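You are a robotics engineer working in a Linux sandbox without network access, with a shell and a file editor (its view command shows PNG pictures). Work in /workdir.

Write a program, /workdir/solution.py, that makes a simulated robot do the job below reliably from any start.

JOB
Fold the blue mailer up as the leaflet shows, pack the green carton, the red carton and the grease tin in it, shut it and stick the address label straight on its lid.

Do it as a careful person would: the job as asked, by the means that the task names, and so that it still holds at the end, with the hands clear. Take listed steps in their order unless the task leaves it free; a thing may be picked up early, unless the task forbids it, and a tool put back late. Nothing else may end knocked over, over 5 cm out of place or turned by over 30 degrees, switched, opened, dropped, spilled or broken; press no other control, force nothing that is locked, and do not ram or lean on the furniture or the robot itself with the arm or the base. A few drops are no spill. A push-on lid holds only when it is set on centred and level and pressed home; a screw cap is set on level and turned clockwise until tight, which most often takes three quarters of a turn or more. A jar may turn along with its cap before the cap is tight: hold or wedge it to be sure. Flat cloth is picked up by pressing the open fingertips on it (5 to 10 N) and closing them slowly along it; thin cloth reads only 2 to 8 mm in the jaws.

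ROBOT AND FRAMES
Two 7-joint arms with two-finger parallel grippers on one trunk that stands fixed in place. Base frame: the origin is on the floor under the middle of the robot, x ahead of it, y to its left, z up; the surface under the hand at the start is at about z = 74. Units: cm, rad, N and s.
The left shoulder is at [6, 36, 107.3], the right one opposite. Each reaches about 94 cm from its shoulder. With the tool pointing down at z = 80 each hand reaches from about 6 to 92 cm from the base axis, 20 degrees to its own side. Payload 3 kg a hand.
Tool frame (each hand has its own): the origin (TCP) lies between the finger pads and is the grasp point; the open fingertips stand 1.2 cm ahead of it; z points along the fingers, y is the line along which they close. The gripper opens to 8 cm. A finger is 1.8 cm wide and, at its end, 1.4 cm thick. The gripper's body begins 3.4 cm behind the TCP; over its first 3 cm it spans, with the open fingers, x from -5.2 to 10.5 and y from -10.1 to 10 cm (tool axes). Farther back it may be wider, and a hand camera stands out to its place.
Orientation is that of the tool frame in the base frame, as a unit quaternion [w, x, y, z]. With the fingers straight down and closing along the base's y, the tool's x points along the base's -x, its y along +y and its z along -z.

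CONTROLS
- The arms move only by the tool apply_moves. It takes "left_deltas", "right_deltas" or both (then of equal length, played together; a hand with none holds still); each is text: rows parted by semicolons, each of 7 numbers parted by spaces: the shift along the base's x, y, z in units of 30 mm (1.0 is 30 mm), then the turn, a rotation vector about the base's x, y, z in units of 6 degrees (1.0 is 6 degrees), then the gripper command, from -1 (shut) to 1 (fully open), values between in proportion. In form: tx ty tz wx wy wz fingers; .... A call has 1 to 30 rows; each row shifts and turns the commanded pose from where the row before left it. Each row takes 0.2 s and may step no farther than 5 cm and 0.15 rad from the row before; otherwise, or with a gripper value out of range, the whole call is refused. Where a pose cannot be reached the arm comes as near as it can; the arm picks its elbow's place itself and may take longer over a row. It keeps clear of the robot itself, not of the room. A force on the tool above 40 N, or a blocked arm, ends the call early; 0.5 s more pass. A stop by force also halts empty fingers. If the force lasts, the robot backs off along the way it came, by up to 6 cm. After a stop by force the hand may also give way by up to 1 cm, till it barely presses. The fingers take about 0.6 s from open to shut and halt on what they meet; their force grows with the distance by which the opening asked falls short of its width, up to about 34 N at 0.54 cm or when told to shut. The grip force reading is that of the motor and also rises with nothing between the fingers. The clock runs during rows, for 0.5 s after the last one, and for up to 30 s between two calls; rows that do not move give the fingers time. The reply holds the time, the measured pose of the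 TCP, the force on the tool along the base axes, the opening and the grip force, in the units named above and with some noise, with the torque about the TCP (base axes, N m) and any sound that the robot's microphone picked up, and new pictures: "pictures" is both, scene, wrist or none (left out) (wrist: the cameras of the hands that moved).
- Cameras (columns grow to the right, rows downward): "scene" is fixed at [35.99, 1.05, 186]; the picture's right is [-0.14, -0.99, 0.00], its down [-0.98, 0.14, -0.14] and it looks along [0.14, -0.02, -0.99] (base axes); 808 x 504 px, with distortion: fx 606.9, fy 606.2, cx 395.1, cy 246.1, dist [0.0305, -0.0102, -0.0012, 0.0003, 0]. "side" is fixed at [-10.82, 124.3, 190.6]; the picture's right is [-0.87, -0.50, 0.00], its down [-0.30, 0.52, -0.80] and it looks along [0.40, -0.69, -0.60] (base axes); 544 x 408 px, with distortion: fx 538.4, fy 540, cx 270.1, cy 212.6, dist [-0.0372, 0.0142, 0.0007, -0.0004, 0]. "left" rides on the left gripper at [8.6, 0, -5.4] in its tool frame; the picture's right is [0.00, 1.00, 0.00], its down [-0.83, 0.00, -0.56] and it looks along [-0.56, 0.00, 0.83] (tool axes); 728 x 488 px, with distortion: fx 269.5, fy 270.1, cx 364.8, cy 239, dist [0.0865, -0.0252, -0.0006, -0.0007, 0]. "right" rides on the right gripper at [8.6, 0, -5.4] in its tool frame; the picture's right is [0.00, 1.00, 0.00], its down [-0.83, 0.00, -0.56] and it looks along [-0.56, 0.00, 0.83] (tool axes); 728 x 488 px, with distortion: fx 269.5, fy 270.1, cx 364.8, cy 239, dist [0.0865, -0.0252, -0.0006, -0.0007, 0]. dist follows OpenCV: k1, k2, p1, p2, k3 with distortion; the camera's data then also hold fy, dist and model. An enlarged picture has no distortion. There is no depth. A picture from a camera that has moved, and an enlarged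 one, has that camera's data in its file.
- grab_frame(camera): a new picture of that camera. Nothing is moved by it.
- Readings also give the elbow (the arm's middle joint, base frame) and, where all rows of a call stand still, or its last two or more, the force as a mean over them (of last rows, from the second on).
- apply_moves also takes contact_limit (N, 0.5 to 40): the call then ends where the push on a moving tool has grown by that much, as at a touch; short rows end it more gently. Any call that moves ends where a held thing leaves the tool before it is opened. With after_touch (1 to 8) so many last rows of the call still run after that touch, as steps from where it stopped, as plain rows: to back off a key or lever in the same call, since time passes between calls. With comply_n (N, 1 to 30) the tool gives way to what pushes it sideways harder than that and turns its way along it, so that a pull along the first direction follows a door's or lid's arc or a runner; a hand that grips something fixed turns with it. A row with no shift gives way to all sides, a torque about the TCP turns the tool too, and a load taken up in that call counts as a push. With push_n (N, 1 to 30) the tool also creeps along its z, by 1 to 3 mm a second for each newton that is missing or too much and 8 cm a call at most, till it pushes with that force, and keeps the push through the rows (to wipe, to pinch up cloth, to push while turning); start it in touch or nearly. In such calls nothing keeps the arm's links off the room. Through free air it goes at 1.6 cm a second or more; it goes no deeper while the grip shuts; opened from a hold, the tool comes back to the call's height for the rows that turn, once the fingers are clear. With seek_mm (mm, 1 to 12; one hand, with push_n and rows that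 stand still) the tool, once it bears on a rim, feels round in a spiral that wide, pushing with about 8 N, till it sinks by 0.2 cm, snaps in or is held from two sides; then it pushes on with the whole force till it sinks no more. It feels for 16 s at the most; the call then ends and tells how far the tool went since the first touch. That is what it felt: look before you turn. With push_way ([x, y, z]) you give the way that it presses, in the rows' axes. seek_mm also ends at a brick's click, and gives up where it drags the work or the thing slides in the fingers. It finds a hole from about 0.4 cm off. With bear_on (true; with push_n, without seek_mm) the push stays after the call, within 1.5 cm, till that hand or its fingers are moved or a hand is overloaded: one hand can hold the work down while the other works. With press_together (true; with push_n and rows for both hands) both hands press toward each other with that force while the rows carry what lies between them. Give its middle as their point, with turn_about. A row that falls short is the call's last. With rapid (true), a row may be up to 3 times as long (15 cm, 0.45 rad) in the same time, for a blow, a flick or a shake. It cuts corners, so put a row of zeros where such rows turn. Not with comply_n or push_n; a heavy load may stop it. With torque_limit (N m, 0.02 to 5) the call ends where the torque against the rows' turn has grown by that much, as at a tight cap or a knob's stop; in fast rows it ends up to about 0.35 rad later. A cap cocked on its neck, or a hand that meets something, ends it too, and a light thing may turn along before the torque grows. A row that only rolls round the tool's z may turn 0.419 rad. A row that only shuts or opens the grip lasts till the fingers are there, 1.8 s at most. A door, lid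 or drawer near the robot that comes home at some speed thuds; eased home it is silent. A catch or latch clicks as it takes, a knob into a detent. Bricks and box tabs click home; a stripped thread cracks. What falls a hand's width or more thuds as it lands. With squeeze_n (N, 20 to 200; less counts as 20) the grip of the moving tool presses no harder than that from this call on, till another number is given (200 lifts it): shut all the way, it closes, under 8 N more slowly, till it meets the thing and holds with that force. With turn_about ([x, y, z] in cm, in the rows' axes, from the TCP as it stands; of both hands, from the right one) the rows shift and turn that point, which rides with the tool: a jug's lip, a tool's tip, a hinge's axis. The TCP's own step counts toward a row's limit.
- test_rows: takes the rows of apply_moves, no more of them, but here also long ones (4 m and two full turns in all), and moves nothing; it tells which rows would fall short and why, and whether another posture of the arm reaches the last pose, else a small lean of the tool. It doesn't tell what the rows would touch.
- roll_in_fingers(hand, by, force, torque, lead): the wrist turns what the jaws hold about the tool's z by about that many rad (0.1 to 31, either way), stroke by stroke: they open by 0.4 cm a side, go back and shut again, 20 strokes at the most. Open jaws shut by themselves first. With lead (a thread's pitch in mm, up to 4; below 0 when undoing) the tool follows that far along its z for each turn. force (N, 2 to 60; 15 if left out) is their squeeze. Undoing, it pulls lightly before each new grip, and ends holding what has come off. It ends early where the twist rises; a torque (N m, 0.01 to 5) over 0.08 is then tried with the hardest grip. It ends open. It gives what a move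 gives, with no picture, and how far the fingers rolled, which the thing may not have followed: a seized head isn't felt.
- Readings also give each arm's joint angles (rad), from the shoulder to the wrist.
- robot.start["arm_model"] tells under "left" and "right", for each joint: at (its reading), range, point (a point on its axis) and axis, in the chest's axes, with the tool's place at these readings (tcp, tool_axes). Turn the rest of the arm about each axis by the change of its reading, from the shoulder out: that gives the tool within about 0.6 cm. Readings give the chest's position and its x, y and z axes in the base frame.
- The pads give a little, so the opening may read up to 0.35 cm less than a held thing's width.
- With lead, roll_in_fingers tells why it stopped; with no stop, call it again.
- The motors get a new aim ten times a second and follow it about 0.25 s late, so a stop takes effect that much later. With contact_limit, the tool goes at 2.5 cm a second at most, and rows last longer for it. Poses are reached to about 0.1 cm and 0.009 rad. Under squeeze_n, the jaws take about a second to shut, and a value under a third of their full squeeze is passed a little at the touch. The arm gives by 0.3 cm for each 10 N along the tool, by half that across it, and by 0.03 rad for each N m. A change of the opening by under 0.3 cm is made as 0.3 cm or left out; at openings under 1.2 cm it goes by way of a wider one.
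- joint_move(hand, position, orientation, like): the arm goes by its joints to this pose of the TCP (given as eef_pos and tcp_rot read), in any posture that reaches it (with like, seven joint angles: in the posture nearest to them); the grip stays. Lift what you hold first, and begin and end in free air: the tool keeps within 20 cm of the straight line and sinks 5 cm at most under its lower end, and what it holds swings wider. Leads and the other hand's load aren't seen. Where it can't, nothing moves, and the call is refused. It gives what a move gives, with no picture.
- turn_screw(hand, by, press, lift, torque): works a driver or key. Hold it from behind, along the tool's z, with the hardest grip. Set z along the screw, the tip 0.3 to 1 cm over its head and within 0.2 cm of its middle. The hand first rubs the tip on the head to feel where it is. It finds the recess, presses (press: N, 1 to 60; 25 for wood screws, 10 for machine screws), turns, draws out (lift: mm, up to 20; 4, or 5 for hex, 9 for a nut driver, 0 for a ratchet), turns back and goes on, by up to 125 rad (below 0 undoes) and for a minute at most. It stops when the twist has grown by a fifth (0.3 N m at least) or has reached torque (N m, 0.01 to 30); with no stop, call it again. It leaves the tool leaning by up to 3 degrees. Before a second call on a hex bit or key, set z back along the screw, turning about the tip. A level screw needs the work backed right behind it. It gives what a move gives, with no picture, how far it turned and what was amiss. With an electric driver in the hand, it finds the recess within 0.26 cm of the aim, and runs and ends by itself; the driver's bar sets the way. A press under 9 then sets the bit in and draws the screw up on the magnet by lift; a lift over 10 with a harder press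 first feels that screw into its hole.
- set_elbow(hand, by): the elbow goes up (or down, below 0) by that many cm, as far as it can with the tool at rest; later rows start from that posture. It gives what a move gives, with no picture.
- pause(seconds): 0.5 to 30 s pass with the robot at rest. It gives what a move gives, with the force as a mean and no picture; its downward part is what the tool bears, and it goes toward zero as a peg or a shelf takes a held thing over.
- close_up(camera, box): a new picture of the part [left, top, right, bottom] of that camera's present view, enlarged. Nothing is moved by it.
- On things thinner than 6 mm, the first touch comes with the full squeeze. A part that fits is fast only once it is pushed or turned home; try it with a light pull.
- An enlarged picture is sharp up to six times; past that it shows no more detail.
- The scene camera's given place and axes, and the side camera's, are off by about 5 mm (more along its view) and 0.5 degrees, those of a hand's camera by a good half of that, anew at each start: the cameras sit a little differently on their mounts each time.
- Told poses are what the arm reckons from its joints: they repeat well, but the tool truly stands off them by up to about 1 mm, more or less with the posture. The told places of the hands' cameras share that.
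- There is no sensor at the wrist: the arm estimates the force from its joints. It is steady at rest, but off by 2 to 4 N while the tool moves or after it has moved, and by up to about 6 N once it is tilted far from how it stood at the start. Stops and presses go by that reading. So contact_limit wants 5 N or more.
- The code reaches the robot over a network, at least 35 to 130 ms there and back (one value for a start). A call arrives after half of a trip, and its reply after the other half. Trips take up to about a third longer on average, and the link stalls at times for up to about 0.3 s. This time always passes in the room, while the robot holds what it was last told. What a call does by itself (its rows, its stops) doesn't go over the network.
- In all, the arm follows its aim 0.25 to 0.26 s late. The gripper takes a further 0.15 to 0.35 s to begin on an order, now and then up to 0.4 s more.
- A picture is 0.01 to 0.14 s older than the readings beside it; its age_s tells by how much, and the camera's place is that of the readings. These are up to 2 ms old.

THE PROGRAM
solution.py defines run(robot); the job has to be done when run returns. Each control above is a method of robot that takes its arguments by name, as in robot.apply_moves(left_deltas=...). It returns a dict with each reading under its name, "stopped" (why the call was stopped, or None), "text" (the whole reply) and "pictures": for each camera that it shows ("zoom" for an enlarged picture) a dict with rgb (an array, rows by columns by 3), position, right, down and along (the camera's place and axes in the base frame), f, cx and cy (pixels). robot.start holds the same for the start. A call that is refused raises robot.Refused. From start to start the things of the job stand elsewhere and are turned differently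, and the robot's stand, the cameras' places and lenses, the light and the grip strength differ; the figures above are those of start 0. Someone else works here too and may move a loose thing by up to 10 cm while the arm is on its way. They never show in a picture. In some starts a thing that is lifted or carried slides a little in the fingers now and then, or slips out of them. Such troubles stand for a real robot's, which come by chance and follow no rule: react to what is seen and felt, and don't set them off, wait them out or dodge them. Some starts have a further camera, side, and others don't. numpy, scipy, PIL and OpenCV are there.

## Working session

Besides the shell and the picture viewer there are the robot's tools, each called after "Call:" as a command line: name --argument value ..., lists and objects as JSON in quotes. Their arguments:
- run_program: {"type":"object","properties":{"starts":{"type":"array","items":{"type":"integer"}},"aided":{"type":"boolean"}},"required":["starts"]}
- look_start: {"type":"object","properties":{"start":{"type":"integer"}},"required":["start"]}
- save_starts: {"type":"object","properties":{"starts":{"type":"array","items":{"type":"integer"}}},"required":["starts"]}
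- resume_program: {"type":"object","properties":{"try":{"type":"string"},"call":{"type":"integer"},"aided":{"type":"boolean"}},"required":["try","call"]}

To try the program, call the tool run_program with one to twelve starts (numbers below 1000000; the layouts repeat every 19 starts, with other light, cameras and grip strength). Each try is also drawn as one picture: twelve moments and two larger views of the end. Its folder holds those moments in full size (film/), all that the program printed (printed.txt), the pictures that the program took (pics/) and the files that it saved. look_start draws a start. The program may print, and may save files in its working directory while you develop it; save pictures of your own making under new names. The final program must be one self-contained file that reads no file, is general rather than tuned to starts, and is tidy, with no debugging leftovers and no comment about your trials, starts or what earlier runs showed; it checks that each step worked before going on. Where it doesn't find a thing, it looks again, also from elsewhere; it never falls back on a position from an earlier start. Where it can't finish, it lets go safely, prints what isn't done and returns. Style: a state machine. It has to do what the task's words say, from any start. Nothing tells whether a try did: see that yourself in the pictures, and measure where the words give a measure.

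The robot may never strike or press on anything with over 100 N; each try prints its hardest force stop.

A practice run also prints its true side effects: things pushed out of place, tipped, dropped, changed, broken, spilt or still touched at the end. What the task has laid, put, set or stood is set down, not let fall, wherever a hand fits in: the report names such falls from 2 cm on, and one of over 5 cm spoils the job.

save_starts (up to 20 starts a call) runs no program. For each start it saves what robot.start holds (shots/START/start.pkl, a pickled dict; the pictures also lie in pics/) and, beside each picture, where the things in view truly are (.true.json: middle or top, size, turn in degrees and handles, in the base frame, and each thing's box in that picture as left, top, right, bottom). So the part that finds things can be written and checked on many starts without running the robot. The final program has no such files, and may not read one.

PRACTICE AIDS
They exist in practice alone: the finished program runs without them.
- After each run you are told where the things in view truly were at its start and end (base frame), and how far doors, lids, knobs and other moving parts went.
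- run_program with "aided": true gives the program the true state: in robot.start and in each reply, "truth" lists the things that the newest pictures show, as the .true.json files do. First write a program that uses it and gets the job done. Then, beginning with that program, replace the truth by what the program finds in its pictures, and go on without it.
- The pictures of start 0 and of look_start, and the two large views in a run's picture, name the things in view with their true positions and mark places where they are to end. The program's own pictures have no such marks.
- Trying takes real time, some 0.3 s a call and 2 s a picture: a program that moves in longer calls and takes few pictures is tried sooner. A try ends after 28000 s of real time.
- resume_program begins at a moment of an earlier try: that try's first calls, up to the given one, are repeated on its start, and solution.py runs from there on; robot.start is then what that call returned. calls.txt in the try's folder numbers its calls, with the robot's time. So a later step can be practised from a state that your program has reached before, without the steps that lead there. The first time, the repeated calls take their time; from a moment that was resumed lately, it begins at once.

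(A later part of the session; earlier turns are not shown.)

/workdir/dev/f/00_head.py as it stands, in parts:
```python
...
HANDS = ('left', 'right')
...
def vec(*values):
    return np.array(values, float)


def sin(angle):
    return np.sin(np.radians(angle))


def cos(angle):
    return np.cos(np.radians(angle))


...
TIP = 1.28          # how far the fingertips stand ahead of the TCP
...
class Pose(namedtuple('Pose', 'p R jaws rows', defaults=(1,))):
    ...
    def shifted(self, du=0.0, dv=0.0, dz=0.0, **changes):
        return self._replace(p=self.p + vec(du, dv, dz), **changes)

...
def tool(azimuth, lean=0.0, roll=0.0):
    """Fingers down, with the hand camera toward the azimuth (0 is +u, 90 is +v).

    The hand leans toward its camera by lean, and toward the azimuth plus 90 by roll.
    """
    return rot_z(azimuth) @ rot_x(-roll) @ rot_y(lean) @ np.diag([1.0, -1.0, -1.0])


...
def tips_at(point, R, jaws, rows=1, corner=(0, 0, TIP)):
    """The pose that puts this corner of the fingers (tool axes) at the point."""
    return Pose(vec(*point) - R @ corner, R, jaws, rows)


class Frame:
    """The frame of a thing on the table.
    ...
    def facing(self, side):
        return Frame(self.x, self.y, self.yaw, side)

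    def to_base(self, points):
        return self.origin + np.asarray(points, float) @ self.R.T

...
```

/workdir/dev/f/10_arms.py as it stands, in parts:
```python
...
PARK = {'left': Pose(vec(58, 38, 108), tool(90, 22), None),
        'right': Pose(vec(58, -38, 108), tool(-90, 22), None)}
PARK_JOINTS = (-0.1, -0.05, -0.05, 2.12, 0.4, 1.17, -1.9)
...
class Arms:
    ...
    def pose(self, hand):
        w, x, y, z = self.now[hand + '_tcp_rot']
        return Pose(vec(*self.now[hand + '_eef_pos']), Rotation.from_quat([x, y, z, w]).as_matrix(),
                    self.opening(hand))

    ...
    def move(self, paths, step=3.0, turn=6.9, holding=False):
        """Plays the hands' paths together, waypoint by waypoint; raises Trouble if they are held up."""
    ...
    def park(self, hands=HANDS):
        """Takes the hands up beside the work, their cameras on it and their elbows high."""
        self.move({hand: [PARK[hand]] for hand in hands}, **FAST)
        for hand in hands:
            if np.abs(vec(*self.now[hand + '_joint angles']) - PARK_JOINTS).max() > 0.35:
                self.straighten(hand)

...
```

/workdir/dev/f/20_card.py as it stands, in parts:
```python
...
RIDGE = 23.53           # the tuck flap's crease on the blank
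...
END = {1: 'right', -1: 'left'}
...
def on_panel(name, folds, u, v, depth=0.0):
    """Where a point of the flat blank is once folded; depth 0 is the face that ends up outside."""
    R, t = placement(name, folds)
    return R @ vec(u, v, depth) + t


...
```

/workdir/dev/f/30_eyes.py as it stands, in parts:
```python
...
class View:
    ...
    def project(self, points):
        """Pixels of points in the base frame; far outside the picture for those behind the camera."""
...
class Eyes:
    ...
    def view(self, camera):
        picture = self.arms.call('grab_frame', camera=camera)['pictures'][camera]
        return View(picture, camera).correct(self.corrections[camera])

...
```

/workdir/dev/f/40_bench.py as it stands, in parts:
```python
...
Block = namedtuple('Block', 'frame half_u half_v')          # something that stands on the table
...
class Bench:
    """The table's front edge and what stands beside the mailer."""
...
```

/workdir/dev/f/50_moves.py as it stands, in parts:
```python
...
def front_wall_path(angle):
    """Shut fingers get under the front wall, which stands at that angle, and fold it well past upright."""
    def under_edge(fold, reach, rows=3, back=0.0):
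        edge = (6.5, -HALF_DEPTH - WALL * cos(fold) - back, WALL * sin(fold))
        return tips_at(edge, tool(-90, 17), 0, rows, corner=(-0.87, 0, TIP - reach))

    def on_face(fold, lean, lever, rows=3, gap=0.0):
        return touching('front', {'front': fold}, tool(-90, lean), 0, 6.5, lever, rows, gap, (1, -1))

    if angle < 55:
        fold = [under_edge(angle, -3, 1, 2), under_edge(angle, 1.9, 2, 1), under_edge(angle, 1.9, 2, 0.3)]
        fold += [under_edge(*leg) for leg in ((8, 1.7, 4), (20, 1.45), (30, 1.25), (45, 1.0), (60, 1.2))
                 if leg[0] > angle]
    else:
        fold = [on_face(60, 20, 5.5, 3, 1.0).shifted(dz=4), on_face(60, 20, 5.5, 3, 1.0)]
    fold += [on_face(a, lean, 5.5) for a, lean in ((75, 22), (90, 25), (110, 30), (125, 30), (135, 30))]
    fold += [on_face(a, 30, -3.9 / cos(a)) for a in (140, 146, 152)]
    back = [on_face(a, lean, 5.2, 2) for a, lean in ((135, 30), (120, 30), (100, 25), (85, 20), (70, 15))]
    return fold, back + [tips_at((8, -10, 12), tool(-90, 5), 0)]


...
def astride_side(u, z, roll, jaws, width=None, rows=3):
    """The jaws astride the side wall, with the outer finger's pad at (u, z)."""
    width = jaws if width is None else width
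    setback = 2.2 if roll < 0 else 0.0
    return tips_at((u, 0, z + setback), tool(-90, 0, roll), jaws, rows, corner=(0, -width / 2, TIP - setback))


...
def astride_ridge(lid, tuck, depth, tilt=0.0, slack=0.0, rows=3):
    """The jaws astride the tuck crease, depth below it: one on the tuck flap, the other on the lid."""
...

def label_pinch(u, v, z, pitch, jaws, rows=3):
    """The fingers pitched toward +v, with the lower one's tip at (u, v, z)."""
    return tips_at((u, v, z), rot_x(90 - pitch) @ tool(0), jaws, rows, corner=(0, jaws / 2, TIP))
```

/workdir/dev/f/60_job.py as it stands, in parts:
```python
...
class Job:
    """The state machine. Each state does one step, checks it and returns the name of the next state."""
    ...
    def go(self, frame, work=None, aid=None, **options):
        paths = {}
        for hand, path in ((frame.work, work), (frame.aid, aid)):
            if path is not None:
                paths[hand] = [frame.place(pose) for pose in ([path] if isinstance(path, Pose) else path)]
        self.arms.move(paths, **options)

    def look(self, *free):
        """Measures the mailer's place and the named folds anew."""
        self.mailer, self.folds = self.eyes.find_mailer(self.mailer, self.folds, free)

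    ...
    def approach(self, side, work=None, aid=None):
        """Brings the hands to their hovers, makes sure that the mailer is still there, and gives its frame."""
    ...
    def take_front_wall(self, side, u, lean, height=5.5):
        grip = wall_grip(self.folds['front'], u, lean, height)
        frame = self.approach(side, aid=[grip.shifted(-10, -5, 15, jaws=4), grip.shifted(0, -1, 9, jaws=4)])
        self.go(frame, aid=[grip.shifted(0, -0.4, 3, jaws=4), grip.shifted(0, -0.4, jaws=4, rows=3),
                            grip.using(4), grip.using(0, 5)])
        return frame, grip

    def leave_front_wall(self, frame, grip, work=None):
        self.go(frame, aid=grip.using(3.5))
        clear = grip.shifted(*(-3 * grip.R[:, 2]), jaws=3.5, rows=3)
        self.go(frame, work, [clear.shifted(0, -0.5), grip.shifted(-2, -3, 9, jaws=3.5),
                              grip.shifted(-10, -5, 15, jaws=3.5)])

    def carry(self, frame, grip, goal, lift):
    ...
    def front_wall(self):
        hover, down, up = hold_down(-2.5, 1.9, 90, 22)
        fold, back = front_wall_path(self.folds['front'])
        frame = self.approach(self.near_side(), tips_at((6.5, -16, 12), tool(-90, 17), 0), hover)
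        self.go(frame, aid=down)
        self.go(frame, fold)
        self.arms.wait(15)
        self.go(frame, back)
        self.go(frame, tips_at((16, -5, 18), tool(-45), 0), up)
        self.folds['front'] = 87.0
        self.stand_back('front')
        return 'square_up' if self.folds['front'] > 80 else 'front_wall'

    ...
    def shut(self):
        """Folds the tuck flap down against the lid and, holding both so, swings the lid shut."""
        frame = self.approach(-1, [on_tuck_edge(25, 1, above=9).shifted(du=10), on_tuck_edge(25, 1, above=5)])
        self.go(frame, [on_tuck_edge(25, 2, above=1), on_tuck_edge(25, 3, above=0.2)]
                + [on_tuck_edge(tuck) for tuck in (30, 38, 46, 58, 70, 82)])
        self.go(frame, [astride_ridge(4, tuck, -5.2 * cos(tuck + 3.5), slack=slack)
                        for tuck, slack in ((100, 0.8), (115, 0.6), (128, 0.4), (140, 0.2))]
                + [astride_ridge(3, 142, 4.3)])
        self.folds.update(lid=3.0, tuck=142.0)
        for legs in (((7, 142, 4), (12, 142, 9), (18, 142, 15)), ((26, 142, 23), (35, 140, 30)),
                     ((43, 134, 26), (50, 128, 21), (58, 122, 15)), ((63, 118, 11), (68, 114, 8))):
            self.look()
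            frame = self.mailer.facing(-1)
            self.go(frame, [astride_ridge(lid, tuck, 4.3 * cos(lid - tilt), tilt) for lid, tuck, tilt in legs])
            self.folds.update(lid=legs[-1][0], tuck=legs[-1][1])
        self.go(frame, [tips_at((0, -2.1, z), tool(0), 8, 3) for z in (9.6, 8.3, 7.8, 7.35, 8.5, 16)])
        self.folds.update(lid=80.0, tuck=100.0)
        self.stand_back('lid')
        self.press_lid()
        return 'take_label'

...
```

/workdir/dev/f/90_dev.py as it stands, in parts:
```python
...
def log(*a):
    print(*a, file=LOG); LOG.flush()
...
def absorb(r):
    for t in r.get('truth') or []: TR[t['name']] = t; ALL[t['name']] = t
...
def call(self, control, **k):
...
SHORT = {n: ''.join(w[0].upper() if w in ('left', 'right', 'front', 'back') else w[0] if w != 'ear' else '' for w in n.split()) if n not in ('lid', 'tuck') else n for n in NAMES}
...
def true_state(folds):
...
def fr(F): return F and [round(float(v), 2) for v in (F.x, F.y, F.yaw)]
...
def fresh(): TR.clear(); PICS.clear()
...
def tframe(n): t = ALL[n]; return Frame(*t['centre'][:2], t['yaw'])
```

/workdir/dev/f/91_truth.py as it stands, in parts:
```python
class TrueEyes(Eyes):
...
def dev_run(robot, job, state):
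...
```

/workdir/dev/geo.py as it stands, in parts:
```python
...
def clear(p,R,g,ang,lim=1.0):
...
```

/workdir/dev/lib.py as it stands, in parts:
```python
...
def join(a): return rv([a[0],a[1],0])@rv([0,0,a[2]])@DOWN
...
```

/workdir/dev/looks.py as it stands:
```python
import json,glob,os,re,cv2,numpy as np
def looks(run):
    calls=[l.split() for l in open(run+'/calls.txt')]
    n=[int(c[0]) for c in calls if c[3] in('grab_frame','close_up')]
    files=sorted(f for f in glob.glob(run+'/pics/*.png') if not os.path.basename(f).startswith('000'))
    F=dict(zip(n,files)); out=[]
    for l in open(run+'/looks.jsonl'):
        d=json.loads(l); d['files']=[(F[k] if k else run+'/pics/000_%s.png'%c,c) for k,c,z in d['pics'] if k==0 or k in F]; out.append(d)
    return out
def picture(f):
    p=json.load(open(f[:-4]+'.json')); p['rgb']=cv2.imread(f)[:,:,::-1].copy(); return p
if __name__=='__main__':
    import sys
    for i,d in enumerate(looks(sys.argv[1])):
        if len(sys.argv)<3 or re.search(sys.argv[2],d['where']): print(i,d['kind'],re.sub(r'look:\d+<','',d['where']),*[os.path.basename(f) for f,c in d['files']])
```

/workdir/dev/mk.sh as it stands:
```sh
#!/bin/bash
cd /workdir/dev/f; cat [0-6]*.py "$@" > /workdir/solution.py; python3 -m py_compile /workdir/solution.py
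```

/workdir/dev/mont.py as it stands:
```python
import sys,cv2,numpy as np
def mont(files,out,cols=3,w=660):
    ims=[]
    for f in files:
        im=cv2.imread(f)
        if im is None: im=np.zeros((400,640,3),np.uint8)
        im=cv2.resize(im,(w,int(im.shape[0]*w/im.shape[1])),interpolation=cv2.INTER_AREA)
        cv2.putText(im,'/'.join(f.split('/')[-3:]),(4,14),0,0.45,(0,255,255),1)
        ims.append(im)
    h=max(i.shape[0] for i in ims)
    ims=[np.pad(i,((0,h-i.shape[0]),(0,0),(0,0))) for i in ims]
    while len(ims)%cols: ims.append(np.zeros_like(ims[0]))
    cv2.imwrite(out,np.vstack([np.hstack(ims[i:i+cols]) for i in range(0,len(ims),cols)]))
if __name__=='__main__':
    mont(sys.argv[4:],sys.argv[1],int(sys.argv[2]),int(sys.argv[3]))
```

View /workdir/v/m1.png

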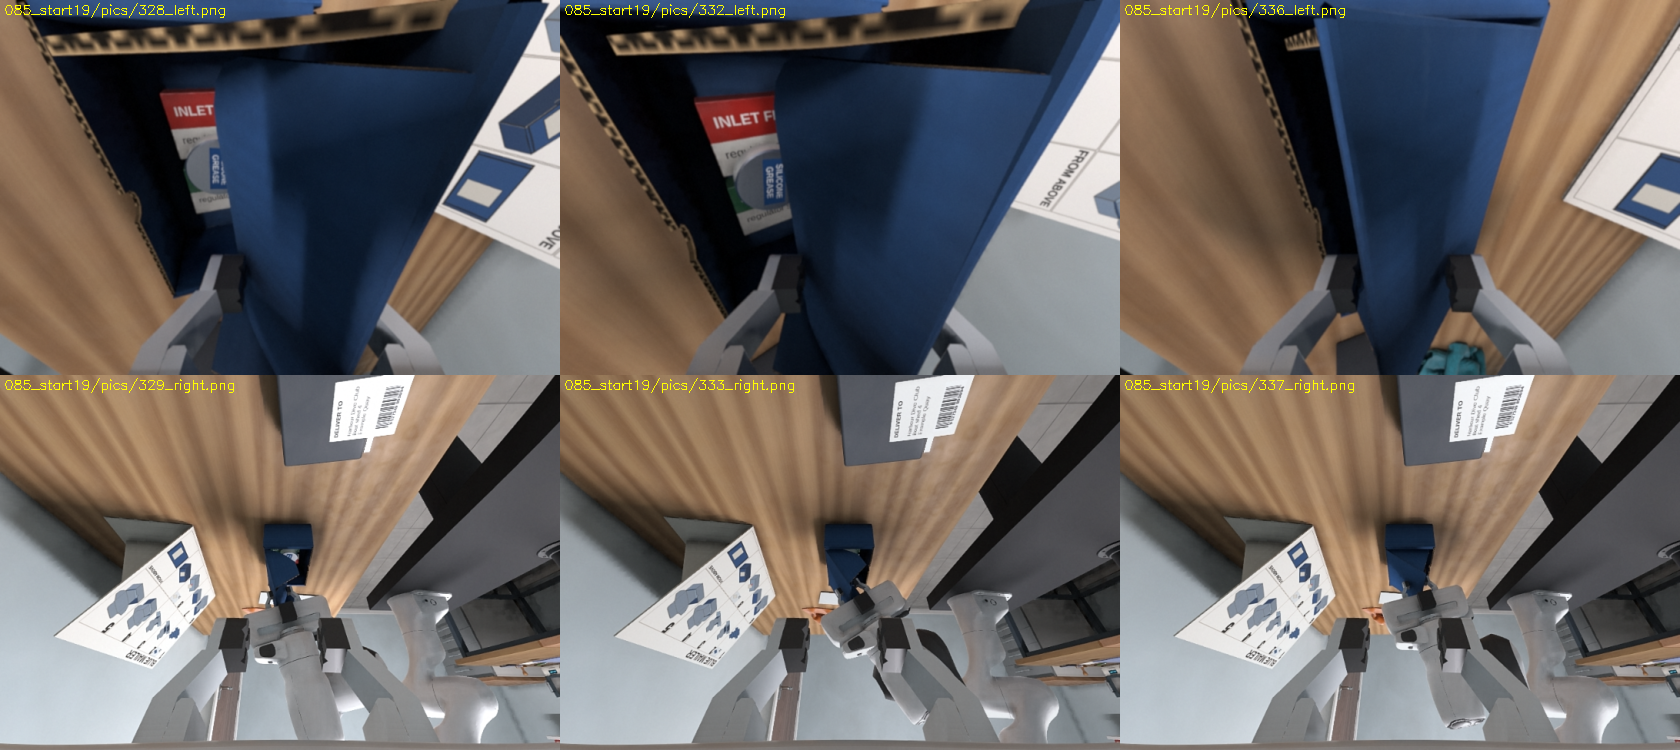

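```bash
cd /workdir/dev; python3 - <<'E'
s=open('f/10_arms.py').read()
s=s.replace("""            if np.abs(vec(*self.now[hand + '_joint angles']) - PARK_JOINTS).max() > 0.35:
""","""            off = np.abs(vec(*self.now[hand + '_joint angles']) - PARK_JOINTS)
            if max(off[1], off[4], off[6]) > 0.25:
""")
open('f/10_arms.py','w').write(s)
s=open('f/50_moves.py').read()
s=s.replace("return fold, back + [tips_at((8, -10, 12), tool(-90, 5), 0)]","return fold, back + [tips_at((9, -10.5, 10), tool(-90, 15), 0)]")
s=s.replace("""((135, 30), (120, 30), (100, 25), (85, 20), (70, 15))]""","""((135, 30), (120, 30), (100, 25), (85, 22), (70, 20))]""")
s=s.replace('''def label_pinch(''','''def on_lid(lid, jaws, rows=3):
    """The rear fingertip on the lid, 4.3 cm behind the tuck crease."""
    point = on_panel('lid', {'back': 89.5, 'lid': lid}, 0, RIDGE - 4.3)
    return tips_at(point, tool(0), jaws, rows, corner=(0, -jaws / 2, TIP))


def label_pinch(''')
open('f/50_moves.py','w').write(s)
s=open('f/60_job.py').read()
s=s.replace("""        frame = self.approach(side, aid=[grip.shifted(-10, -5, 15, jaws=4), grip.shifted(0, -1, 9, jaws=4)])
""","""        frame = self.approach(side, aid=self.round_the_lid(grip) + [grip.shifted(0, -1, 9, jaws=4)])
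""").replace("""[clear.shifted(0, -0.5), grip.shifted(-2, -3, 9, jaws=3.5),
                              grip.shifted(-10, -5, 15, jaws=3.5)])
""","""[clear.shifted(0, -0.5), grip.shifted(-2, -2, 9, jaws=3.5)]
                + self.round_the_lid(grip))

    def round_the_lid(self, grip):
        return [grip.shifted(-10, -5, 15, jaws=4)] if self.folds['back'] > 60 else []
""")
s=s.replace("""        self.go(frame, tips_at((16, -5, 18), tool(-45), 0), up)
""","""        self.go(frame, [tips_at((14, -10.5, 12), tool(-75, 10), 0), tips_at((20, -3, 18), tool(-45), 0)], up)
""")
open('f/60_job.py','w').write(s)
E
cat >> f/91_truth.py <<'E'
def resumed(robot, M, folds={}, edge=None, like=None):
    st = dict(robot.start); r = robot.grab_frame(camera='scene'); absorb(r); st['pictures'] = r['pictures']
    class R:
        start = st
        def __getattr__(s, k): return getattr(robot, k)
    job = Job(R()); job.eyes = TrueEyes(job.arms); job.mailer = Frame(*M); job.folds.update(folds)
    for h in HANDS:
        if st[h + '_grip_force'] > 12: job.arms.aim[h] = job.arms.aim[h]._replace(jaws=0)
    if edge:
        job.bench = Bench(edge, Block(tframe('order board'), 6, 12.5), Block(tframe('label feeder'), 6, 5.9))
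    return job
def peek(job, cam, tag=''):
    fresh(); job.eyes.view(cam); M, got = true_state(job.folds); log('      >>', tag, fr(M), ' '.join('%s=%.1f' % (SHORT[n], v) for n, v in got.items() if abs(v) > .9))
BOXED = {'front': 89.5, 'back': 89.5}
for e in END.values(): BOXED.update({e + ' outer': 89.6, e + ' top': 92.5, e + ' inner': 87.0, e + ' front ear': 89.5, e + ' back ear': 89.5})
E
cat > f/x1.py <<'E'
def run(robot):
    job = resumed(robot, (58.52, -1.99, -90.08), {'front': 89, 'back': 89}); F = job.mailer.facing(-1); pk = lambda t: peek(job, 'left', t)
    pk('start')
    job.go(F, astride_side(10, 3.2, 0, 0, 1.6)); pk('shut')
    job.go(F, astride_side(10, 3.2, 3, 0, 1.0)); pk('roll3')
    for roll in (0, 5, 10, 15, 20):
        job.go(F, astride_side(10, 3.2, -roll, 0, (0.92 + 2.2 * sin(roll)) / cos(roll))); pk(roll)
    job.go(F, astride_side(10, 3.2, -15, 3.2, 1.5)); pk('open')
    job.go(F, [tips_at((9.5, 0, 4.5), tool(-90), 4.5, 3), tips_at((9.5, 0, 9), tool(-90), 4.5)]); pk('up')
    for z in (7.3, 7.1, 6.9, 6.7):
        job.go(F, [tips_at((8.6, 0, 8), tool(-90), 0, 5), tips_at((8.6, 0, z), tool(-90), 0, 4)]); pk(z)
        job.go(F, tips_at((8.6, 0, 8), tool(-90), 0, 3)); pk('up')
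E
./mk.sh 90_dev.py 91_truth.py x1.py; grep -n "apply" ../runs/085_start19/calls.txt | sed -n '/^10[2-7]:/p'; grep -h "^#2[0-9] " ../runs/085_start25/log.txt | cut -c1-100
```

```text
102:102 250.5 s apply_moves
103:103 253.4 s apply_moves
104:104 256.6 s apply_moves
105:105 257.7 s apply_moves
106:106 258.9 s apply_moves
107:107 261.9 s apply_moves
#21 t=29 approach:633 | l e0.05 F0,0,0 o8.01 el26,29 | r e0.10 F0,-2,-1 o0.00 el21,-19 
#25 t=36 front_wall:700 | l e0.66 F-5,3,18 o8.01 el31,28 
#26 t=43 front_wall:701 | r e0.09 F-4,2,-2 o0.00 el20,-15 
#27 t=47 front_wall:701 | r e0.69 F0,-2,14 o0.00 el21,-14 
#28 t=62 pause 
#29 t=65 front_wall:703 | r e3.69 F0,-1,-2 o0.00 el21,-18  right hand out of reach, approached as fa
```

Call:
resume_program --try "085_start19" --call 103 --aided true

```text
start 19: the program ran to its end; ended at 282 s after 36 calls; force stops 0; side effects: none; picture: runs/086_start19/film.png
truly, at the start (base frame, cm): blue mailer middle [46.0, 2.7, 74.1], turned -73.0 degrees; green carton middle [63.1, 35.1, 75.6], turned -100.0 degrees; blue mailer inside top [46.3, 2.9, 74.3], turned -73.0 degrees; red carton middle [55.4, 36.4, 75.6], turned -100.0 degrees; grease tin middle [47.9, 37.7, 75.6], turned -100.0 degrees; address label middle [48.1, -36.6, 81.5], turned -85.0 degrees; order board middle [55.2, 36.4, 74.4], turned -100.0 degrees; orange towel middle [64.8, 56.0, 75.9], its own corners [[61.8, 51.2, 74.3], [56.2, 59.6, 74.3], [59.7, 60.9, 78.0], [77.1, 47.5, 74.3]], 36% lying open; blue mailer left lid wing middle [59.8, 18.9, 74.1], turned to 0.0 degrees (shut 90.0, open 0.0); blue mailer right back ear middle [58.1, -6.1, 74.1], turned to 0.0 degrees (shut 90.0, open 0.0); blue mailer right inner wall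 middle [52.2, -17.1, 74.1], turned to 0.0 degrees (shut 90.0, open 0.0); blue mailer right wall top middle [51.0, -13.6, 74.1], turned to 0.0 degrees (shut 90.0, open 0.0); blue mailer right outer wall middle [49.9, -10.0, 74.1], turned to -0.0 degrees (shut 90.0, open 0.0); blue mailer left back ear middle [50.9, 16.9, 74.1], turned to 0.0 degrees (shut 90.0, open 0.0); blue mailer right lid wing middle [66.5, -2.7, 74.1], turned to 0.0 degrees (shut 90.0, open 0.0); blue mailer left inner wall middle [39.8, 22.6, 74.1], turned to 0.0 degrees (shut 90.0, open 0.0)
truly, at the end (base frame, cm): blue mailer middle [58.8, -2.0, 74.1], turned -91.0 degrees; green carton middle [63.1, 35.1, 75.6], turned -100.0 degrees; blue mailer inside top [59.2, -2.0, 74.3], turned -91.0 degrees; red carton middle [55.4, 36.4, 75.6], turned -100.0 degrees; grease tin middle [47.9, 37.7, 75.6], turned -100.0 degrees; address label middle [48.1, -36.6, 81.5], turned -85.0 degrees; blue mailer left wall top middle [58.9, 7.5, 81.1], turned to 81.4 degrees (shut 90.0, open 0.0); blue mailer right lid wing middle [64.0, -13.3, 86.5], turned to 1.5 degrees (shut 90.0, open 0.0); blue mailer left inner wall middle [58.9, 7.1, 77.8], turned to 97.9 degrees (shut 90.0, open 0.0); blue mailer left outer wall middle [58.9, 7.8, 77.6], turned to 89.7 degrees (shut 90.0, open 0.0); blue mailer left front ear middle [55.7, 7.5, 77.6], turned to 89.5 degrees (shut 90.0, open 0.0); blue mailer left back ear middle [62.0, 7.5, 77.4], turned to 89.5 degrees (shut 90.0, open 0.0); blue mailer left lid wing middle [64.3, 9.2, 86.5], turned to 0.1 degrees (shut 90.0, open 0.0); blue mailer lid middle [64.1, -2.1, 86.5], turned to 1.4 degrees (shut 90.0, open 0.0); blue mailer right back ear middle [64.3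, -14.1, 77.5], turned to -1.1 degrees (shut 90.0, open 0.0); blue mailer front wall middle [53.0, -1.9, 77.6], turned to 87.9 degrees (shut 90.0, open 0.0)
truly, parts that move: blue mailer left lid wing turns from 90 (shut) to 0 (open) degrees: 0 at the start, 0 to 0.1 on the way, 0.1 at the end; blue mailer right back ear turns from 90 (shut) to 0 (open) degrees: 0 at the start, -1.2 to 0.6 on the way, -1.1 at the end; blue mailer right inner wall turns from 90 (shut) to 0 (open) degrees: 0 at the start, 0 to 0 on the way, -0 at the end; blue mailer right wall top turns from 90 (shut) to 0 (open) degrees: 0 at the start, 0 to 0 on the way, 0 at the end; blue mailer right outer wall turns from 90 (shut) to 0 (open) degrees: -0 at the start, -0 to 1.4 on the way, 0.5 at the end; blue mailer left back ear turns from 90 (shut) to 0 (open) degrees: 0 at the start, -2.6 to 138.4 on the way, 89.5 at the end; blue mailer right lid wing turns from 90 (shut) to 0 (open) degrees: 0 at the start, 0 to 3.1 on the way, 1.5 at the end; blue mailer left inner wall turns from 90 (shut) to 0 (open) degrees: 0 at the start, 0 to 111.6 on the way, 97.9 at the end
```

```bash
cd /workdir; cut -c1-140 runs/086_start19/log.txt | sed 's/RF=[-0-9.]*//; s/RB=[-0-9.]*//'; P=runs/086_start19/pics; ls $P | grep png | tail -5; python3 dev/mont.py v/m1.png 2 728 $(ls $P/*left.png | tail -9 | head -1) $(ls $P/*left.png | tail -1) runs/085_start19/pics/185_left.png runs/085_start19/pics/184_zoom.png
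```

```text
      >> start [58.44, -1.97, -91.61] F=86.7 B=88.8  Rw=1.5 Lo=88.6 Lt=97.9 Li=35.2 LF=89.3 LB=89.4
#2 t=255  | l e0.13 F2,1,4 o0.90 el25,19 
      >> shut [58.71, -2.3, -89.98] F=86.2 B=90.7  Rw=2.0 Lo=90.0 Lt=69.2 Li=110.9 LF=89.6 LB=89.6
#4 t=256  | l e0.16 F0,0,4 o0.90 el25,20 
      >> roll3 [58.66, -2.11, -90.19] F=86.2 B=90.7  Rw=3.1 Lo=90.0 Lt=68.4 Li=111.6 LF=89.6 LB=89.6
#6 t=258  | l e0.15 F1,0,7 o0.90 el25,19 
      >> 0 [58.7, -2.01, -90.03] F=86.2 B=90.7  Rw=1.6 Lo=90.0 Lt=69.2 Li=110.8 LF=89.6 LB=89.6
#8 t=259  | l e0.19 F1,1,5 o0.94 el24,18 
      >> 5 [58.74, -2.0, -90.24] F=86.2 B=90.7  Rw=1.9 Lo=90.4 Lt=73.5 Li=106.7 LF=90.0 LB=89.9
#10 t=260  | l e0.25 F1,1,3 o1.05 el24,17  heard: click, click
      >> 10 [58.75, -2.0, -90.24] F=86.2 B=90.8  Rw=1.9 Lo=90.3 Lt=79.9 Li=100.4 LF=90.0 LB=89.9
#12 t=262  | l e0.24 F1,2,6 o1.25 el23,16 
      >> 15 [58.76, -2.0, -90.2] F=86.2 B=90.8  Rw=1.8 Lo=90.4 Lt=81.3 Li=99.1 LF=90.0 LB=89.9
#14 t=263  | l e0.27 F0,0,5 o1.40 el23,15 
      >> 20 [58.76, -2.0, -90.19] F=86.3 B=90.8  Rw=1.8 Lo=90.4 Lt=82.4 Li=98.0 LF=90.0 LB=89.9
#16 t=265  | l e0.05 F2,0,-2 o3.20 el23,16 
      >> open [58.78, -2.0, -90.68] F=87.9 B=90.8  Rw=1.5 Lo=89.7 Lt=81.3 Li=98.0 LF=89.5 LB=89.5
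#18 t=267  | l e0.06 F2,1,0 o4.52 el23,21 
      >> up [58.76, -2.0, -90.75] F=87.9 lid=1.5  Rw=1.5 Lo=89.7 Lt=81.3 Li=98.0 LF=89.5 LB=89.5
#20 t=269  | l e0.03 F1,0,0 o0.00 el23,20 
      >> 7.3 [58.76, -2.0, -90.75] F=87.9 lid=1.5  Rw=1.5 Lo=89.7 Lt=81.3 Li=98.0 LF=89.5 LB=89.5
#22 t=270  | l e0.07 F1,0,-1 o0.00 el23,20 
      >> up [58.76, -2.0, -90.75] F=87.9 lid=1.5  Rw=1.5 Lo=89.7 Lt=81.3 Li=98.0 LF=89.5 LB=89.5
#24 t=273  | l e0.13 F0,1,2 o0.00 el23,20 
      >> 7.1 [58.77, -2.0, -90.73] F=87.9 lid=1.5  Rw=1.5 Lo=89.7 Lt=81.3 Li=98.0 LF=89.5 LB=89.5
#26 t=274  | l e0.10 F0,0,0 o0.00 el23,20 
      >> up [58.77, -1.98, -90.7] F=87.9 lid=1.4  Rw=1.5 Lo=89.7 Lt=81.3 Li=98.0 LF=89.5 LB=89.5
#28 t=277  | l e0.23 F-1,3,5 o0.00 el23,20 
      >> 6.9 [58.76, -1.98, -90.79] F=87.9 lid=1.4  Rw=1.5 Lo=89.7 Lt=81.3 Li=98.0 LF=89.5 LB=89.5
#30 t=278  | l e0.02 F1,1,0 o0.00 el23,21 
      >> up [58.76, -1.98, -90.79] F=87.9 lid=1.4  Rw=1.5 Lo=89.7 Lt=81.3 Li=98.0 LF=89.5 LB=89.5
#32 t=280  | l e0.36 F-2,2,11 o0.00 el23,20 
      >> 6.7 [58.79, -1.99, -90.7] F=87.9 lid=1.4  Rw=1.5 Lo=90.3 Lt=81.4 Li=98.0 LF=90.0 LB=90.0
#34 t=282  | l e0.09 F1,0,1 o0.00 el23,21 
      >> up [58.77, -2.0, -90.75] F=87.9 lid=1.4  Rw=1.5 Lo=89.7 Lt=81.4 Li=97.9 LF=89.5 LB=89.5
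158_left.png
160_left.png
162_left.png
164_left.png
167_left.png
```

```bash
cd /workdir; cat > dev/f/x1.py <<'E'
def run(robot):
    job = resumed(robot, (58.76, -2, -90.7), {'front': 89, 'back': 89}); F = job.mailer.facing(-1); G = job.mailer.facing(1)
    job.go(F, tips_at((22, -4, 22), tool(-60), 4.5), tips_at((-22, 0, 18), tool(180), 8))
    job.go(F, aid=tips_at((1, -1, 11), tool(180, 12), 8))
    p = job.arms.pose('right'); v = job.eyes.view('right')
    for P, r in (((9, 0, 2), 6), ((9, -2.8, .5), 2.5), ((9, 2.8, .5), 2.5)):
        x, y = v.project(F.to_base(P)); s = 270 * r / np.linalg.norm(F.to_base(P) - v.position)
        job.arms.call('close_up', camera='right', box=[int(x - 1.5 * s), int(y - s), int(x + 1.5 * s), int(y + s)])
E
dev/mk.sh 90_dev.py 91_truth.py x1.py; grep -h -B3 -A12 "click" runs/065_start0/log.txt | head -14 | cut -c1-150
```

```text
      >>  roll 3 ([58.4, 15.9, 74.1], -90.0, 0) F=88.9 Lo=89.6 Ro=89.6 Li=86.5 Ri=105 Lt=92.9 Rt=70.5 RB=89.5 RF=89.5 Rw=1.4
#34 t=352.6 | r e0.09 F1,2,3 o0.99 el30,-22 j0.4,0.8,0.3,1.7,-0.2,0.6,0.8 
      >>  roll 5 ([58.4, 15.9, 74.2], -91.0, 0) F=88.8 Lo=89.6 Ro=89.8 Li=86.5 Ri=103 Lt=92.9 Rt=77.3 RB=89.5 RF=89.5 Rw=1.4
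#36 t=356.4 | r e0.26 F-1,-2,7 o1.28 el34,-24 j0.2,1.0,0.7,1.5,-0.8,1.1,1.1  heard: click, click
      >>  in ([58.5, 16.0, 74.2], -90.0, 0) B=89.1 F=89.1 Lo=89.6 Ro=90.4 Ri=86.3 Lt=92.9 Rt=94.2 RB=89.9 RF=89.9 Rw=1.4
#38 t=358.9 | r e0.04 F-1,-1,1 o3.20 el34,-23 j0.2,1.0,0.6,1.4,-0.8,1.2,1.2 
      >>  open ([58.5, 16.0, 74.2], -90.0, 0) B=89.1 F=89.1 Lo=89.6 Ro=89.6 Ri=86.5 Lt=92.9 Rt=92.9 RB=89.5 RF=89.5 Rw=1.4
#40 t=361.0 | r e0.11 F0,1,0 o4.52 el31,-30 j-0.0,0.8,0.9,1.7,-0.7,1.0,1.1 
      >>  up ([58.5, 16.0, 74.2], -90.0, 0) F=89.1 Lo=89.6 Ro=89.6 Li=86.5 Ri=86.5 Lt=92.9 Rt=92.9 RB=89.5 RF=89.5 Rw=1.4
#42 t=362.7 | l e0.07 F1,2,-1 o3.47 el25,34 j-0.1,0.4,0.4,2.4,0.5,0.3,-1.8 
      >>   ([58.4, 16.0, 74.1], -90.0, 0) F=89.1 Lo=89.6 Ro=89.6 Li=86.5 Ri=86.5 Lt=92.9 Rt=92.9 RB=89.5 RF=89.5 Rw=1.4
#44 t=364.6 | l e0.05 F-1,0,-2 o3.47 el18,34 j-0.1,0.1,0.4,2.5,0.4,0.5,-1.7 
#45 t=367.9 | l e0.02 F0,0,-1 o3.47 el19,38 j-0.3,0.2,0.1,2.1,-0.0,0.9,-1.7 | r e0.06 F0,1,0 o4.52 el17,-55 j-1.4,0.7,1.4,2.0,-0.8,1.1,-1.2 
joint_move t=371.2 right [-1.43  0.67  1.39  2.05 -0.76  1.1  -1.24] [-0.13  0.17 -0.04  2.1   0.01  0.87 -1.75] [ 0.04 -0.   -0.04]
```

Call:
resume_program --try "085_start19" --call 110

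```text
start 19: the program crashed; ended at 272 s after 3 calls; force stops 0; side effects: order box lid is still touched; picture: runs/087_start19/film.png
truly, at the start (base frame, cm): blue mailer middle [46.0, 2.7, 74.1], turned -73.0 degrees; green carton middle [63.1, 35.1, 75.6], turned -100.0 degrees; blue mailer inside top [46.3, 2.9, 74.3], turned -73.0 degrees; red carton middle [55.4, 36.4, 75.6], turned -100.0 degrees; grease tin middle [47.9, 37.7, 75.6], turned -100.0 degrees; address label middle [48.1, -36.6, 81.5], turned -85.0 degrees; order board middle [55.2, 36.4, 74.4], turned -100.0 degrees; orange towel middle [64.8, 56.0, 75.9], its own corners [[61.8, 51.2, 74.3], [56.2, 59.6, 74.3], [59.7, 60.9, 78.0], [77.1, 47.5, 74.3]], 36% lying open; blue mailer left lid wing middle [59.8, 18.9, 74.1], turned to 0.0 degrees (shut 90.0, open 0.0); blue mailer right back ear middle [58.1, -6.1, 74.1], turned to 0.0 degrees (shut 90.0, open 0.0); blue mailer right inner wall middle [52.2, -17.1, 74.1], turned to 0.0 degrees (shut 90.0, open 0.0); blue mailer right wall top middle [51.0, -13.6, 74.1], turned to 0.0 degrees (shut 90.0, open 0.0); blue mailer right outer wall middle [49.9, -10.0, 74.1], turned to -0.0 degrees (shut 90.0, open 0.0); blue mailer left back ear middle [50.9, 16.9, 74.1], turned to 0.0 degrees (shut 90.0, open 0.0); blue mailer right lid wing middle [66.5, -2.7, 74.1], turned to 0.0 degrees (shut 90.0, open 0.0); blue mailer left inner wall middle [39.8, 22.6, 74.1], turned to 0.0 degrees (shut 90.0, open 0.0)
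truly, at the end (base frame, cm): blue mailer middle [58.7, 7.0, 74.3], turned -83.0 degrees; green carton middle [63.1, 35.1, 75.6], turned -100.0 degrees; blue mailer inside top [59.1, 7.0, 74.4], turned -83.0 degrees; red carton middle [55.4, 36.4, 75.6], turned -100.0 degrees; grease tin middle [47.9, 37.7, 75.6], turned -100.0 degrees; address label middle [48.1, -36.6, 81.5], turned -85.0 degrees; blue mailer right lid wing middle [65.6, -3.5, 86.5], turned to 0.8 degrees (shut 90.0, open 0.0); blue mailer lid middle [64.3, 7.7, 86.5], turned to 1.6 degrees (shut 90.0, open 0.0); blue mailer right front ear middle [54.1, -5.7, 77.7], turned to -11.9 degrees (shut 90.0, open 0.0); blue mailer tuck flap middle [64.0, 7.6, 95.1], turned to 1.1 degrees (shut 90.0, open 0.0); blue mailer right back ear middle [65.9, -4.2, 77.5], turned to -1.2 degrees (shut 90.0, open 0.0); blue mailer left lid wing middle [62.8, 18.8, 86.5], turned to -0.4 degrees (shut 90.0, open 0.0); blue mailer front wall middle [53.1, 6.2, 77.8], turned to 87.9 degrees (shut 90.0, open 0.0); blue mailer right outer wall middle [60.4, -6.2, 74.3], turned to 0.4 degrees (shut 90.0, open 0.0); blue mailer back wall middle [64.3, 7.7, 77.6], turned to 90.8 degrees (shut 90.0, open 0.0); blue mailer right wall top middle [60.9, -10.0, 74.3], turned to 0.1 degrees (shut 90.0, open 0.0)
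truly, parts that move: blue mailer left lid wing turns from 90 (shut) to 0 (open) degrees: 0 at the start, -0.4 to 0.1 on the way, -0.4 at the end; blue mailer right back ear turns from 90 (shut) to 0 (open) degrees: 0 at the start, -1.2 to 0 on the way, -1.2 at the end; blue mailer right inner wall turns from 90 (shut) to 0 (open) degrees: 0 at the start, 0 to 0 on the way, 0 at the end; blue mailer right wall top turns from 90 (shut) to 0 (open) degrees: 0 at the start, 0 to 0.1 on the way, 0.1 at the end; blue mailer right outer wall turns from 90 (shut) to 0 (open) degrees: -0 at the start, -0 to 0.4 on the way, 0.4 at the end; blue mailer left back ear turns from 90 (shut) to 0 (open) degrees: 0 at the start, 0 to 89.9 on the way, 89.5 at the end; blue mailer right lid wing turns from 90 (shut) to 0 (open) degrees: 0 at the start, 0 to 2.9 on the way, 0.8 at the end; blue mailer left inner wall turns from 90 (shut) to 0 (open) degrees: 0 at the start, 0 to 111.7 on the way, 98.3 at the end
Traceback (most recent call last):
  File "solution.py", line 1121, in run
    job.go(F, aid=tips_at((1, -1, 11), tool(180, 12), 8))
    ~~~~~~^^^^^^^^^^^^^^^^^^^^^^^^^^^^^^^^^^^^^^^^^^^^^^^
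  File "solution.py", line 627, in go
    self.arms.move(paths, **options)
    ~~~~~~~~~~~~~~^^^^^^^^^^^^^^^^^^
  File "solution.py", line 210, in move
    raise Trouble(stop or 'a hand did not get to its aim')
<run_path>.Trouble: a hand did not get to its aim
```

```bash
cd /workdir; python3 dev/looks.py runs/085_start19 'pack:841|anchor' | head -5; python3 dev/mont.py v/m1.png 2 800 runs/066_start0/gre1.png $(python3 dev/looks.py runs/085_start19 'pack:841' | head -1 | awk '{print "runs/085_start19/pics/"$5}')
```

```text
22 mailer pack:841 213_zoom.png 214_left.png 215_right.png
27 mailer pack:841 236_zoom.png 237_left.png 238_right.png
32 mailer pack:841 259_zoom.png 260_left.png 261_right.png
34 mailer approach:634<anchor:869<wing:878 271_zoom.png 272_left.png 273_right.png
36 mailer approach:634<anchor:869<wing:878 286_zoom.png 287_left.png 288_right.png
```

View /workdir/v/m1.png

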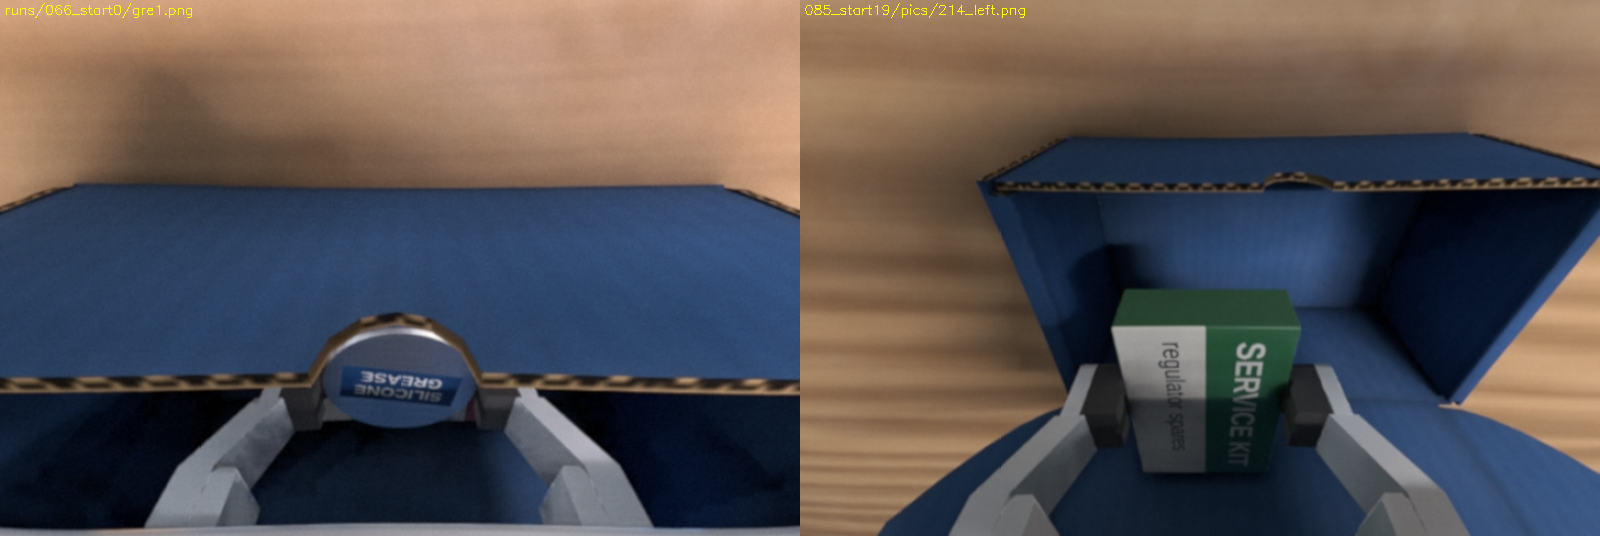

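```bash
cd /workdir/dev; python3 - <<'E'
s=open('f/60_job.py').read()
a=s.index("        for legs in (((7, 142, 4)"); b=s.index("        self.folds.update(lid=80.0")
s=s[:a]+'''        for legs in (((7, 142, 4), (12, 142, 9), (18, 142, 15), (26, 142, 23)),
                     ((35, 140, 30), (43, 134, 26), (50, 128, 21), (58, 122, 15))):
            self.look()
            frame = self.mailer.facing(-1)
            self.go(frame, [astride_ridge(lid, tuck, 4.3 * cos(lid - tilt), tilt) for lid, tuck, tilt in legs])
            self.folds.update(lid=legs[-1][0] - 4.0, tuck=legs[-1][1] + 2.0)
        self.look()
        frame = self.mailer.facing(-1)
        self.go(frame, [astride_ridge(lid, tuck, 4.3 * cos(lid - tilt), tilt)
                        for lid, tuck, tilt in ((63, 118, 11), (68, 114, 7), (72, 110, 3))])
        peek(self, 'left')
        self.go(frame, [on_lid(73, 5.5), on_lid(74, 6.5)])
        peek(self, 'left')
        self.go(frame, [on_lid(80, 6.5), on_lid(85, 6.5), on_lid(91, 6.5)])
        peek(self, 'left')
        self.go(frame, [on_lid(91, 6.5).shifted(dz=1), on_lid(91, 6.5).shifted(dz=9)])
        peek(self, 'left')
'''+s[b:]
open('f/60_job.py','w').write(s)
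E
cat > f/x1.py <<'E'
def run(robot):
    job = resumed(robot, (56.4, -.1, -90), dict(BOXED, tuck=25, **{'left wing': 93, 'right wing': 94})); 
    job.arms.move({'right': [PARK['right']]}); job.eyes.view('right')
    dev_run(robot, job, 'shut')
E
./mk.sh 90_dev.py 91_truth.py x1.py; grep -B3 "== shut" ../runs/085_start19/log.txt | cut -c1-100
```

```text
#272 t=561 crease_tuck:900 | r e0.09 F0,0,0 o3.35 el8,-33 
#273 t=564 stand_back:627 | l e0.06 F2,1,1 o3.98 el12,37 | r e0.05 F0,0,-1 o3.35 el12,-37 
      LOOK look:624<stand_back:628<crease_tuck:902 [56.4, -0.1, -90.0] d=0.02 tuck=25 Rt=83 Rw=94 Lo
== shut
```

Call:
resume_program --try "085_start19" --call 273 --aided true

```text
start 19: the program ran to its end; ended at 631 s after 58 calls; force stops 0; side effects: order label is still touched; picture: runs/088_start19/film.png
truly, at the start (base frame, cm): blue mailer middle [46.0, 2.7, 74.1], turned -73.0 degrees; green carton middle [63.1, 35.1, 75.6], turned -100.0 degrees; blue mailer inside top [46.3, 2.9, 74.3], turned -73.0 degrees; red carton middle [55.4, 36.4, 75.6], turned -100.0 degrees; grease tin middle [47.9, 37.7, 75.6], turned -100.0 degrees; address label middle [48.1, -36.6, 81.5], turned -85.0 degrees; order board middle [55.2, 36.4, 74.4], turned -100.0 degrees; orange towel middle [64.8, 56.0, 75.9], its own corners [[61.8, 51.2, 74.3], [56.2, 59.6, 74.3], [59.7, 60.9, 78.0], [77.1, 47.5, 74.3]], 36% lying open; blue mailer left lid wing middle [59.8, 18.9, 74.1], turned to 0.0 degrees (shut 90.0, open 0.0); blue mailer right back ear middle [58.1, -6.1, 74.1], turned to 0.0 degrees (shut 90.0, open 0.0); blue mailer right inner wall middle [52.2, -17.1, 74.1], turned to 0.0 degrees (shut 90.0, open 0.0); blue mailer right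 wall top middle [51.0, -13.6, 74.1], turned to 0.0 degrees (shut 90.0, open 0.0); blue mailer right outer wall middle [49.9, -10.0, 74.1], turned to -0.0 degrees (shut 90.0, open 0.0); blue mailer left back ear middle [50.9, 16.9, 74.1], turned to 0.0 degrees (shut 90.0, open 0.0); blue mailer right lid wing middle [66.5, -2.7, 74.1], turned to 0.0 degrees (shut 90.0, open 0.0); blue mailer left inner wall middle [39.8, 22.6, 74.1], turned to 0.0 degrees (shut 90.0, open 0.0)
truly, at the end (base frame, cm): blue mailer middle [58.5, 3.1, 74.1], turned -91.0 degrees; green carton middle [59.0, -0.4, 75.1], turned -1.0 degrees; blue mailer inside top [58.9, 3.1, 74.3], turned -91.0 degrees; red carton middle [59.2, 5.9, 75.1], turned 1.0 degrees; grease tin middle [58.2, 2.5, 76.7], turned -100.0 degrees; address label middle [57.5, -3.1, 87.3], turned -89.0 degrees; blue mailer tuck flap middle [53.4, 3.2, 85.9], turned to 83.0 degrees (shut 90.0, open 0.0); blue mailer right lid wing middle [58.1, -5.4, 82.6], turned to 94.4 degrees (shut 90.0, open 0.0); blue mailer lid middle [59.8, 3.1, 84.5], turned to 49.9 degrees (shut 90.0, open 0.0); blue mailer right wall top middle [58.4, -6.4, 81.1], turned to 83.1 degrees (shut 90.0, open 0.0); blue mailer right front ear middle [55.2, -6.3, 77.5], turned to 89.5 degrees (shut 90.0, open 0.0); blue mailer right inner wall middle [58.4, -6.0, 77.7], turned to 96.3 degrees (shut 90.0, open 0.0); blue mailer front wall middle [52.8, 3.2, 77.6], turned to 89.4 degrees (shut 90.0, open 0.0); blue mailer right outer wall middle [58.3, -6.7, 77.6], turned to 89.6 degrees (shut 90.0, open 0.0); blue mailer right back ear middle [61.4, -6.4, 77.4], turned to 89.5 degrees (shut 90.0, open 0.0); blue mailer left lid wing middle [58.4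, 11.7, 82.6], turned to 93.1 degrees (shut 90.0, open 0.0)
truly, parts that move: blue mailer left lid wing turns from 90 (shut) to 0 (open) degrees: 0 at the start, -0.4 to 159.3 on the way, 93.1 at the end; blue mailer right back ear turns from 90 (shut) to 0 (open) degrees: 0 at the start, -1.2 to 144.9 on the way, 89.5 at the end; blue mailer right inner wall turns from 90 (shut) to 0 (open) degrees: 0 at the start, 0 to 106.3 on the way, 96.3 at the end; blue mailer right wall top turns from 90 (shut) to 0 (open) degrees: 0 at the start, 0 to 97.9 on the way, 83.1 at the end; blue mailer right outer wall turns from 90 (shut) to 0 (open) degrees: -0 at the start, -0 to 90.4 on the way, 89.6 at the end; blue mailer left back ear turns from 90 (shut) to 0 (open) degrees: 0 at the start, 0 to 0 on the way, 0 at the end; blue mailer right lid wing turns from 90 (shut) to 0 (open) degrees: 0 at the start, 0 to 159.3 on the way, 94.4 at the end; blue mailer left inner wall turns from 90 (shut) to 0 (open) degrees: 0 at the start, 0 to 98.3 on the way, 98 at the end
FAILED stick_label the mailer has been moved
```

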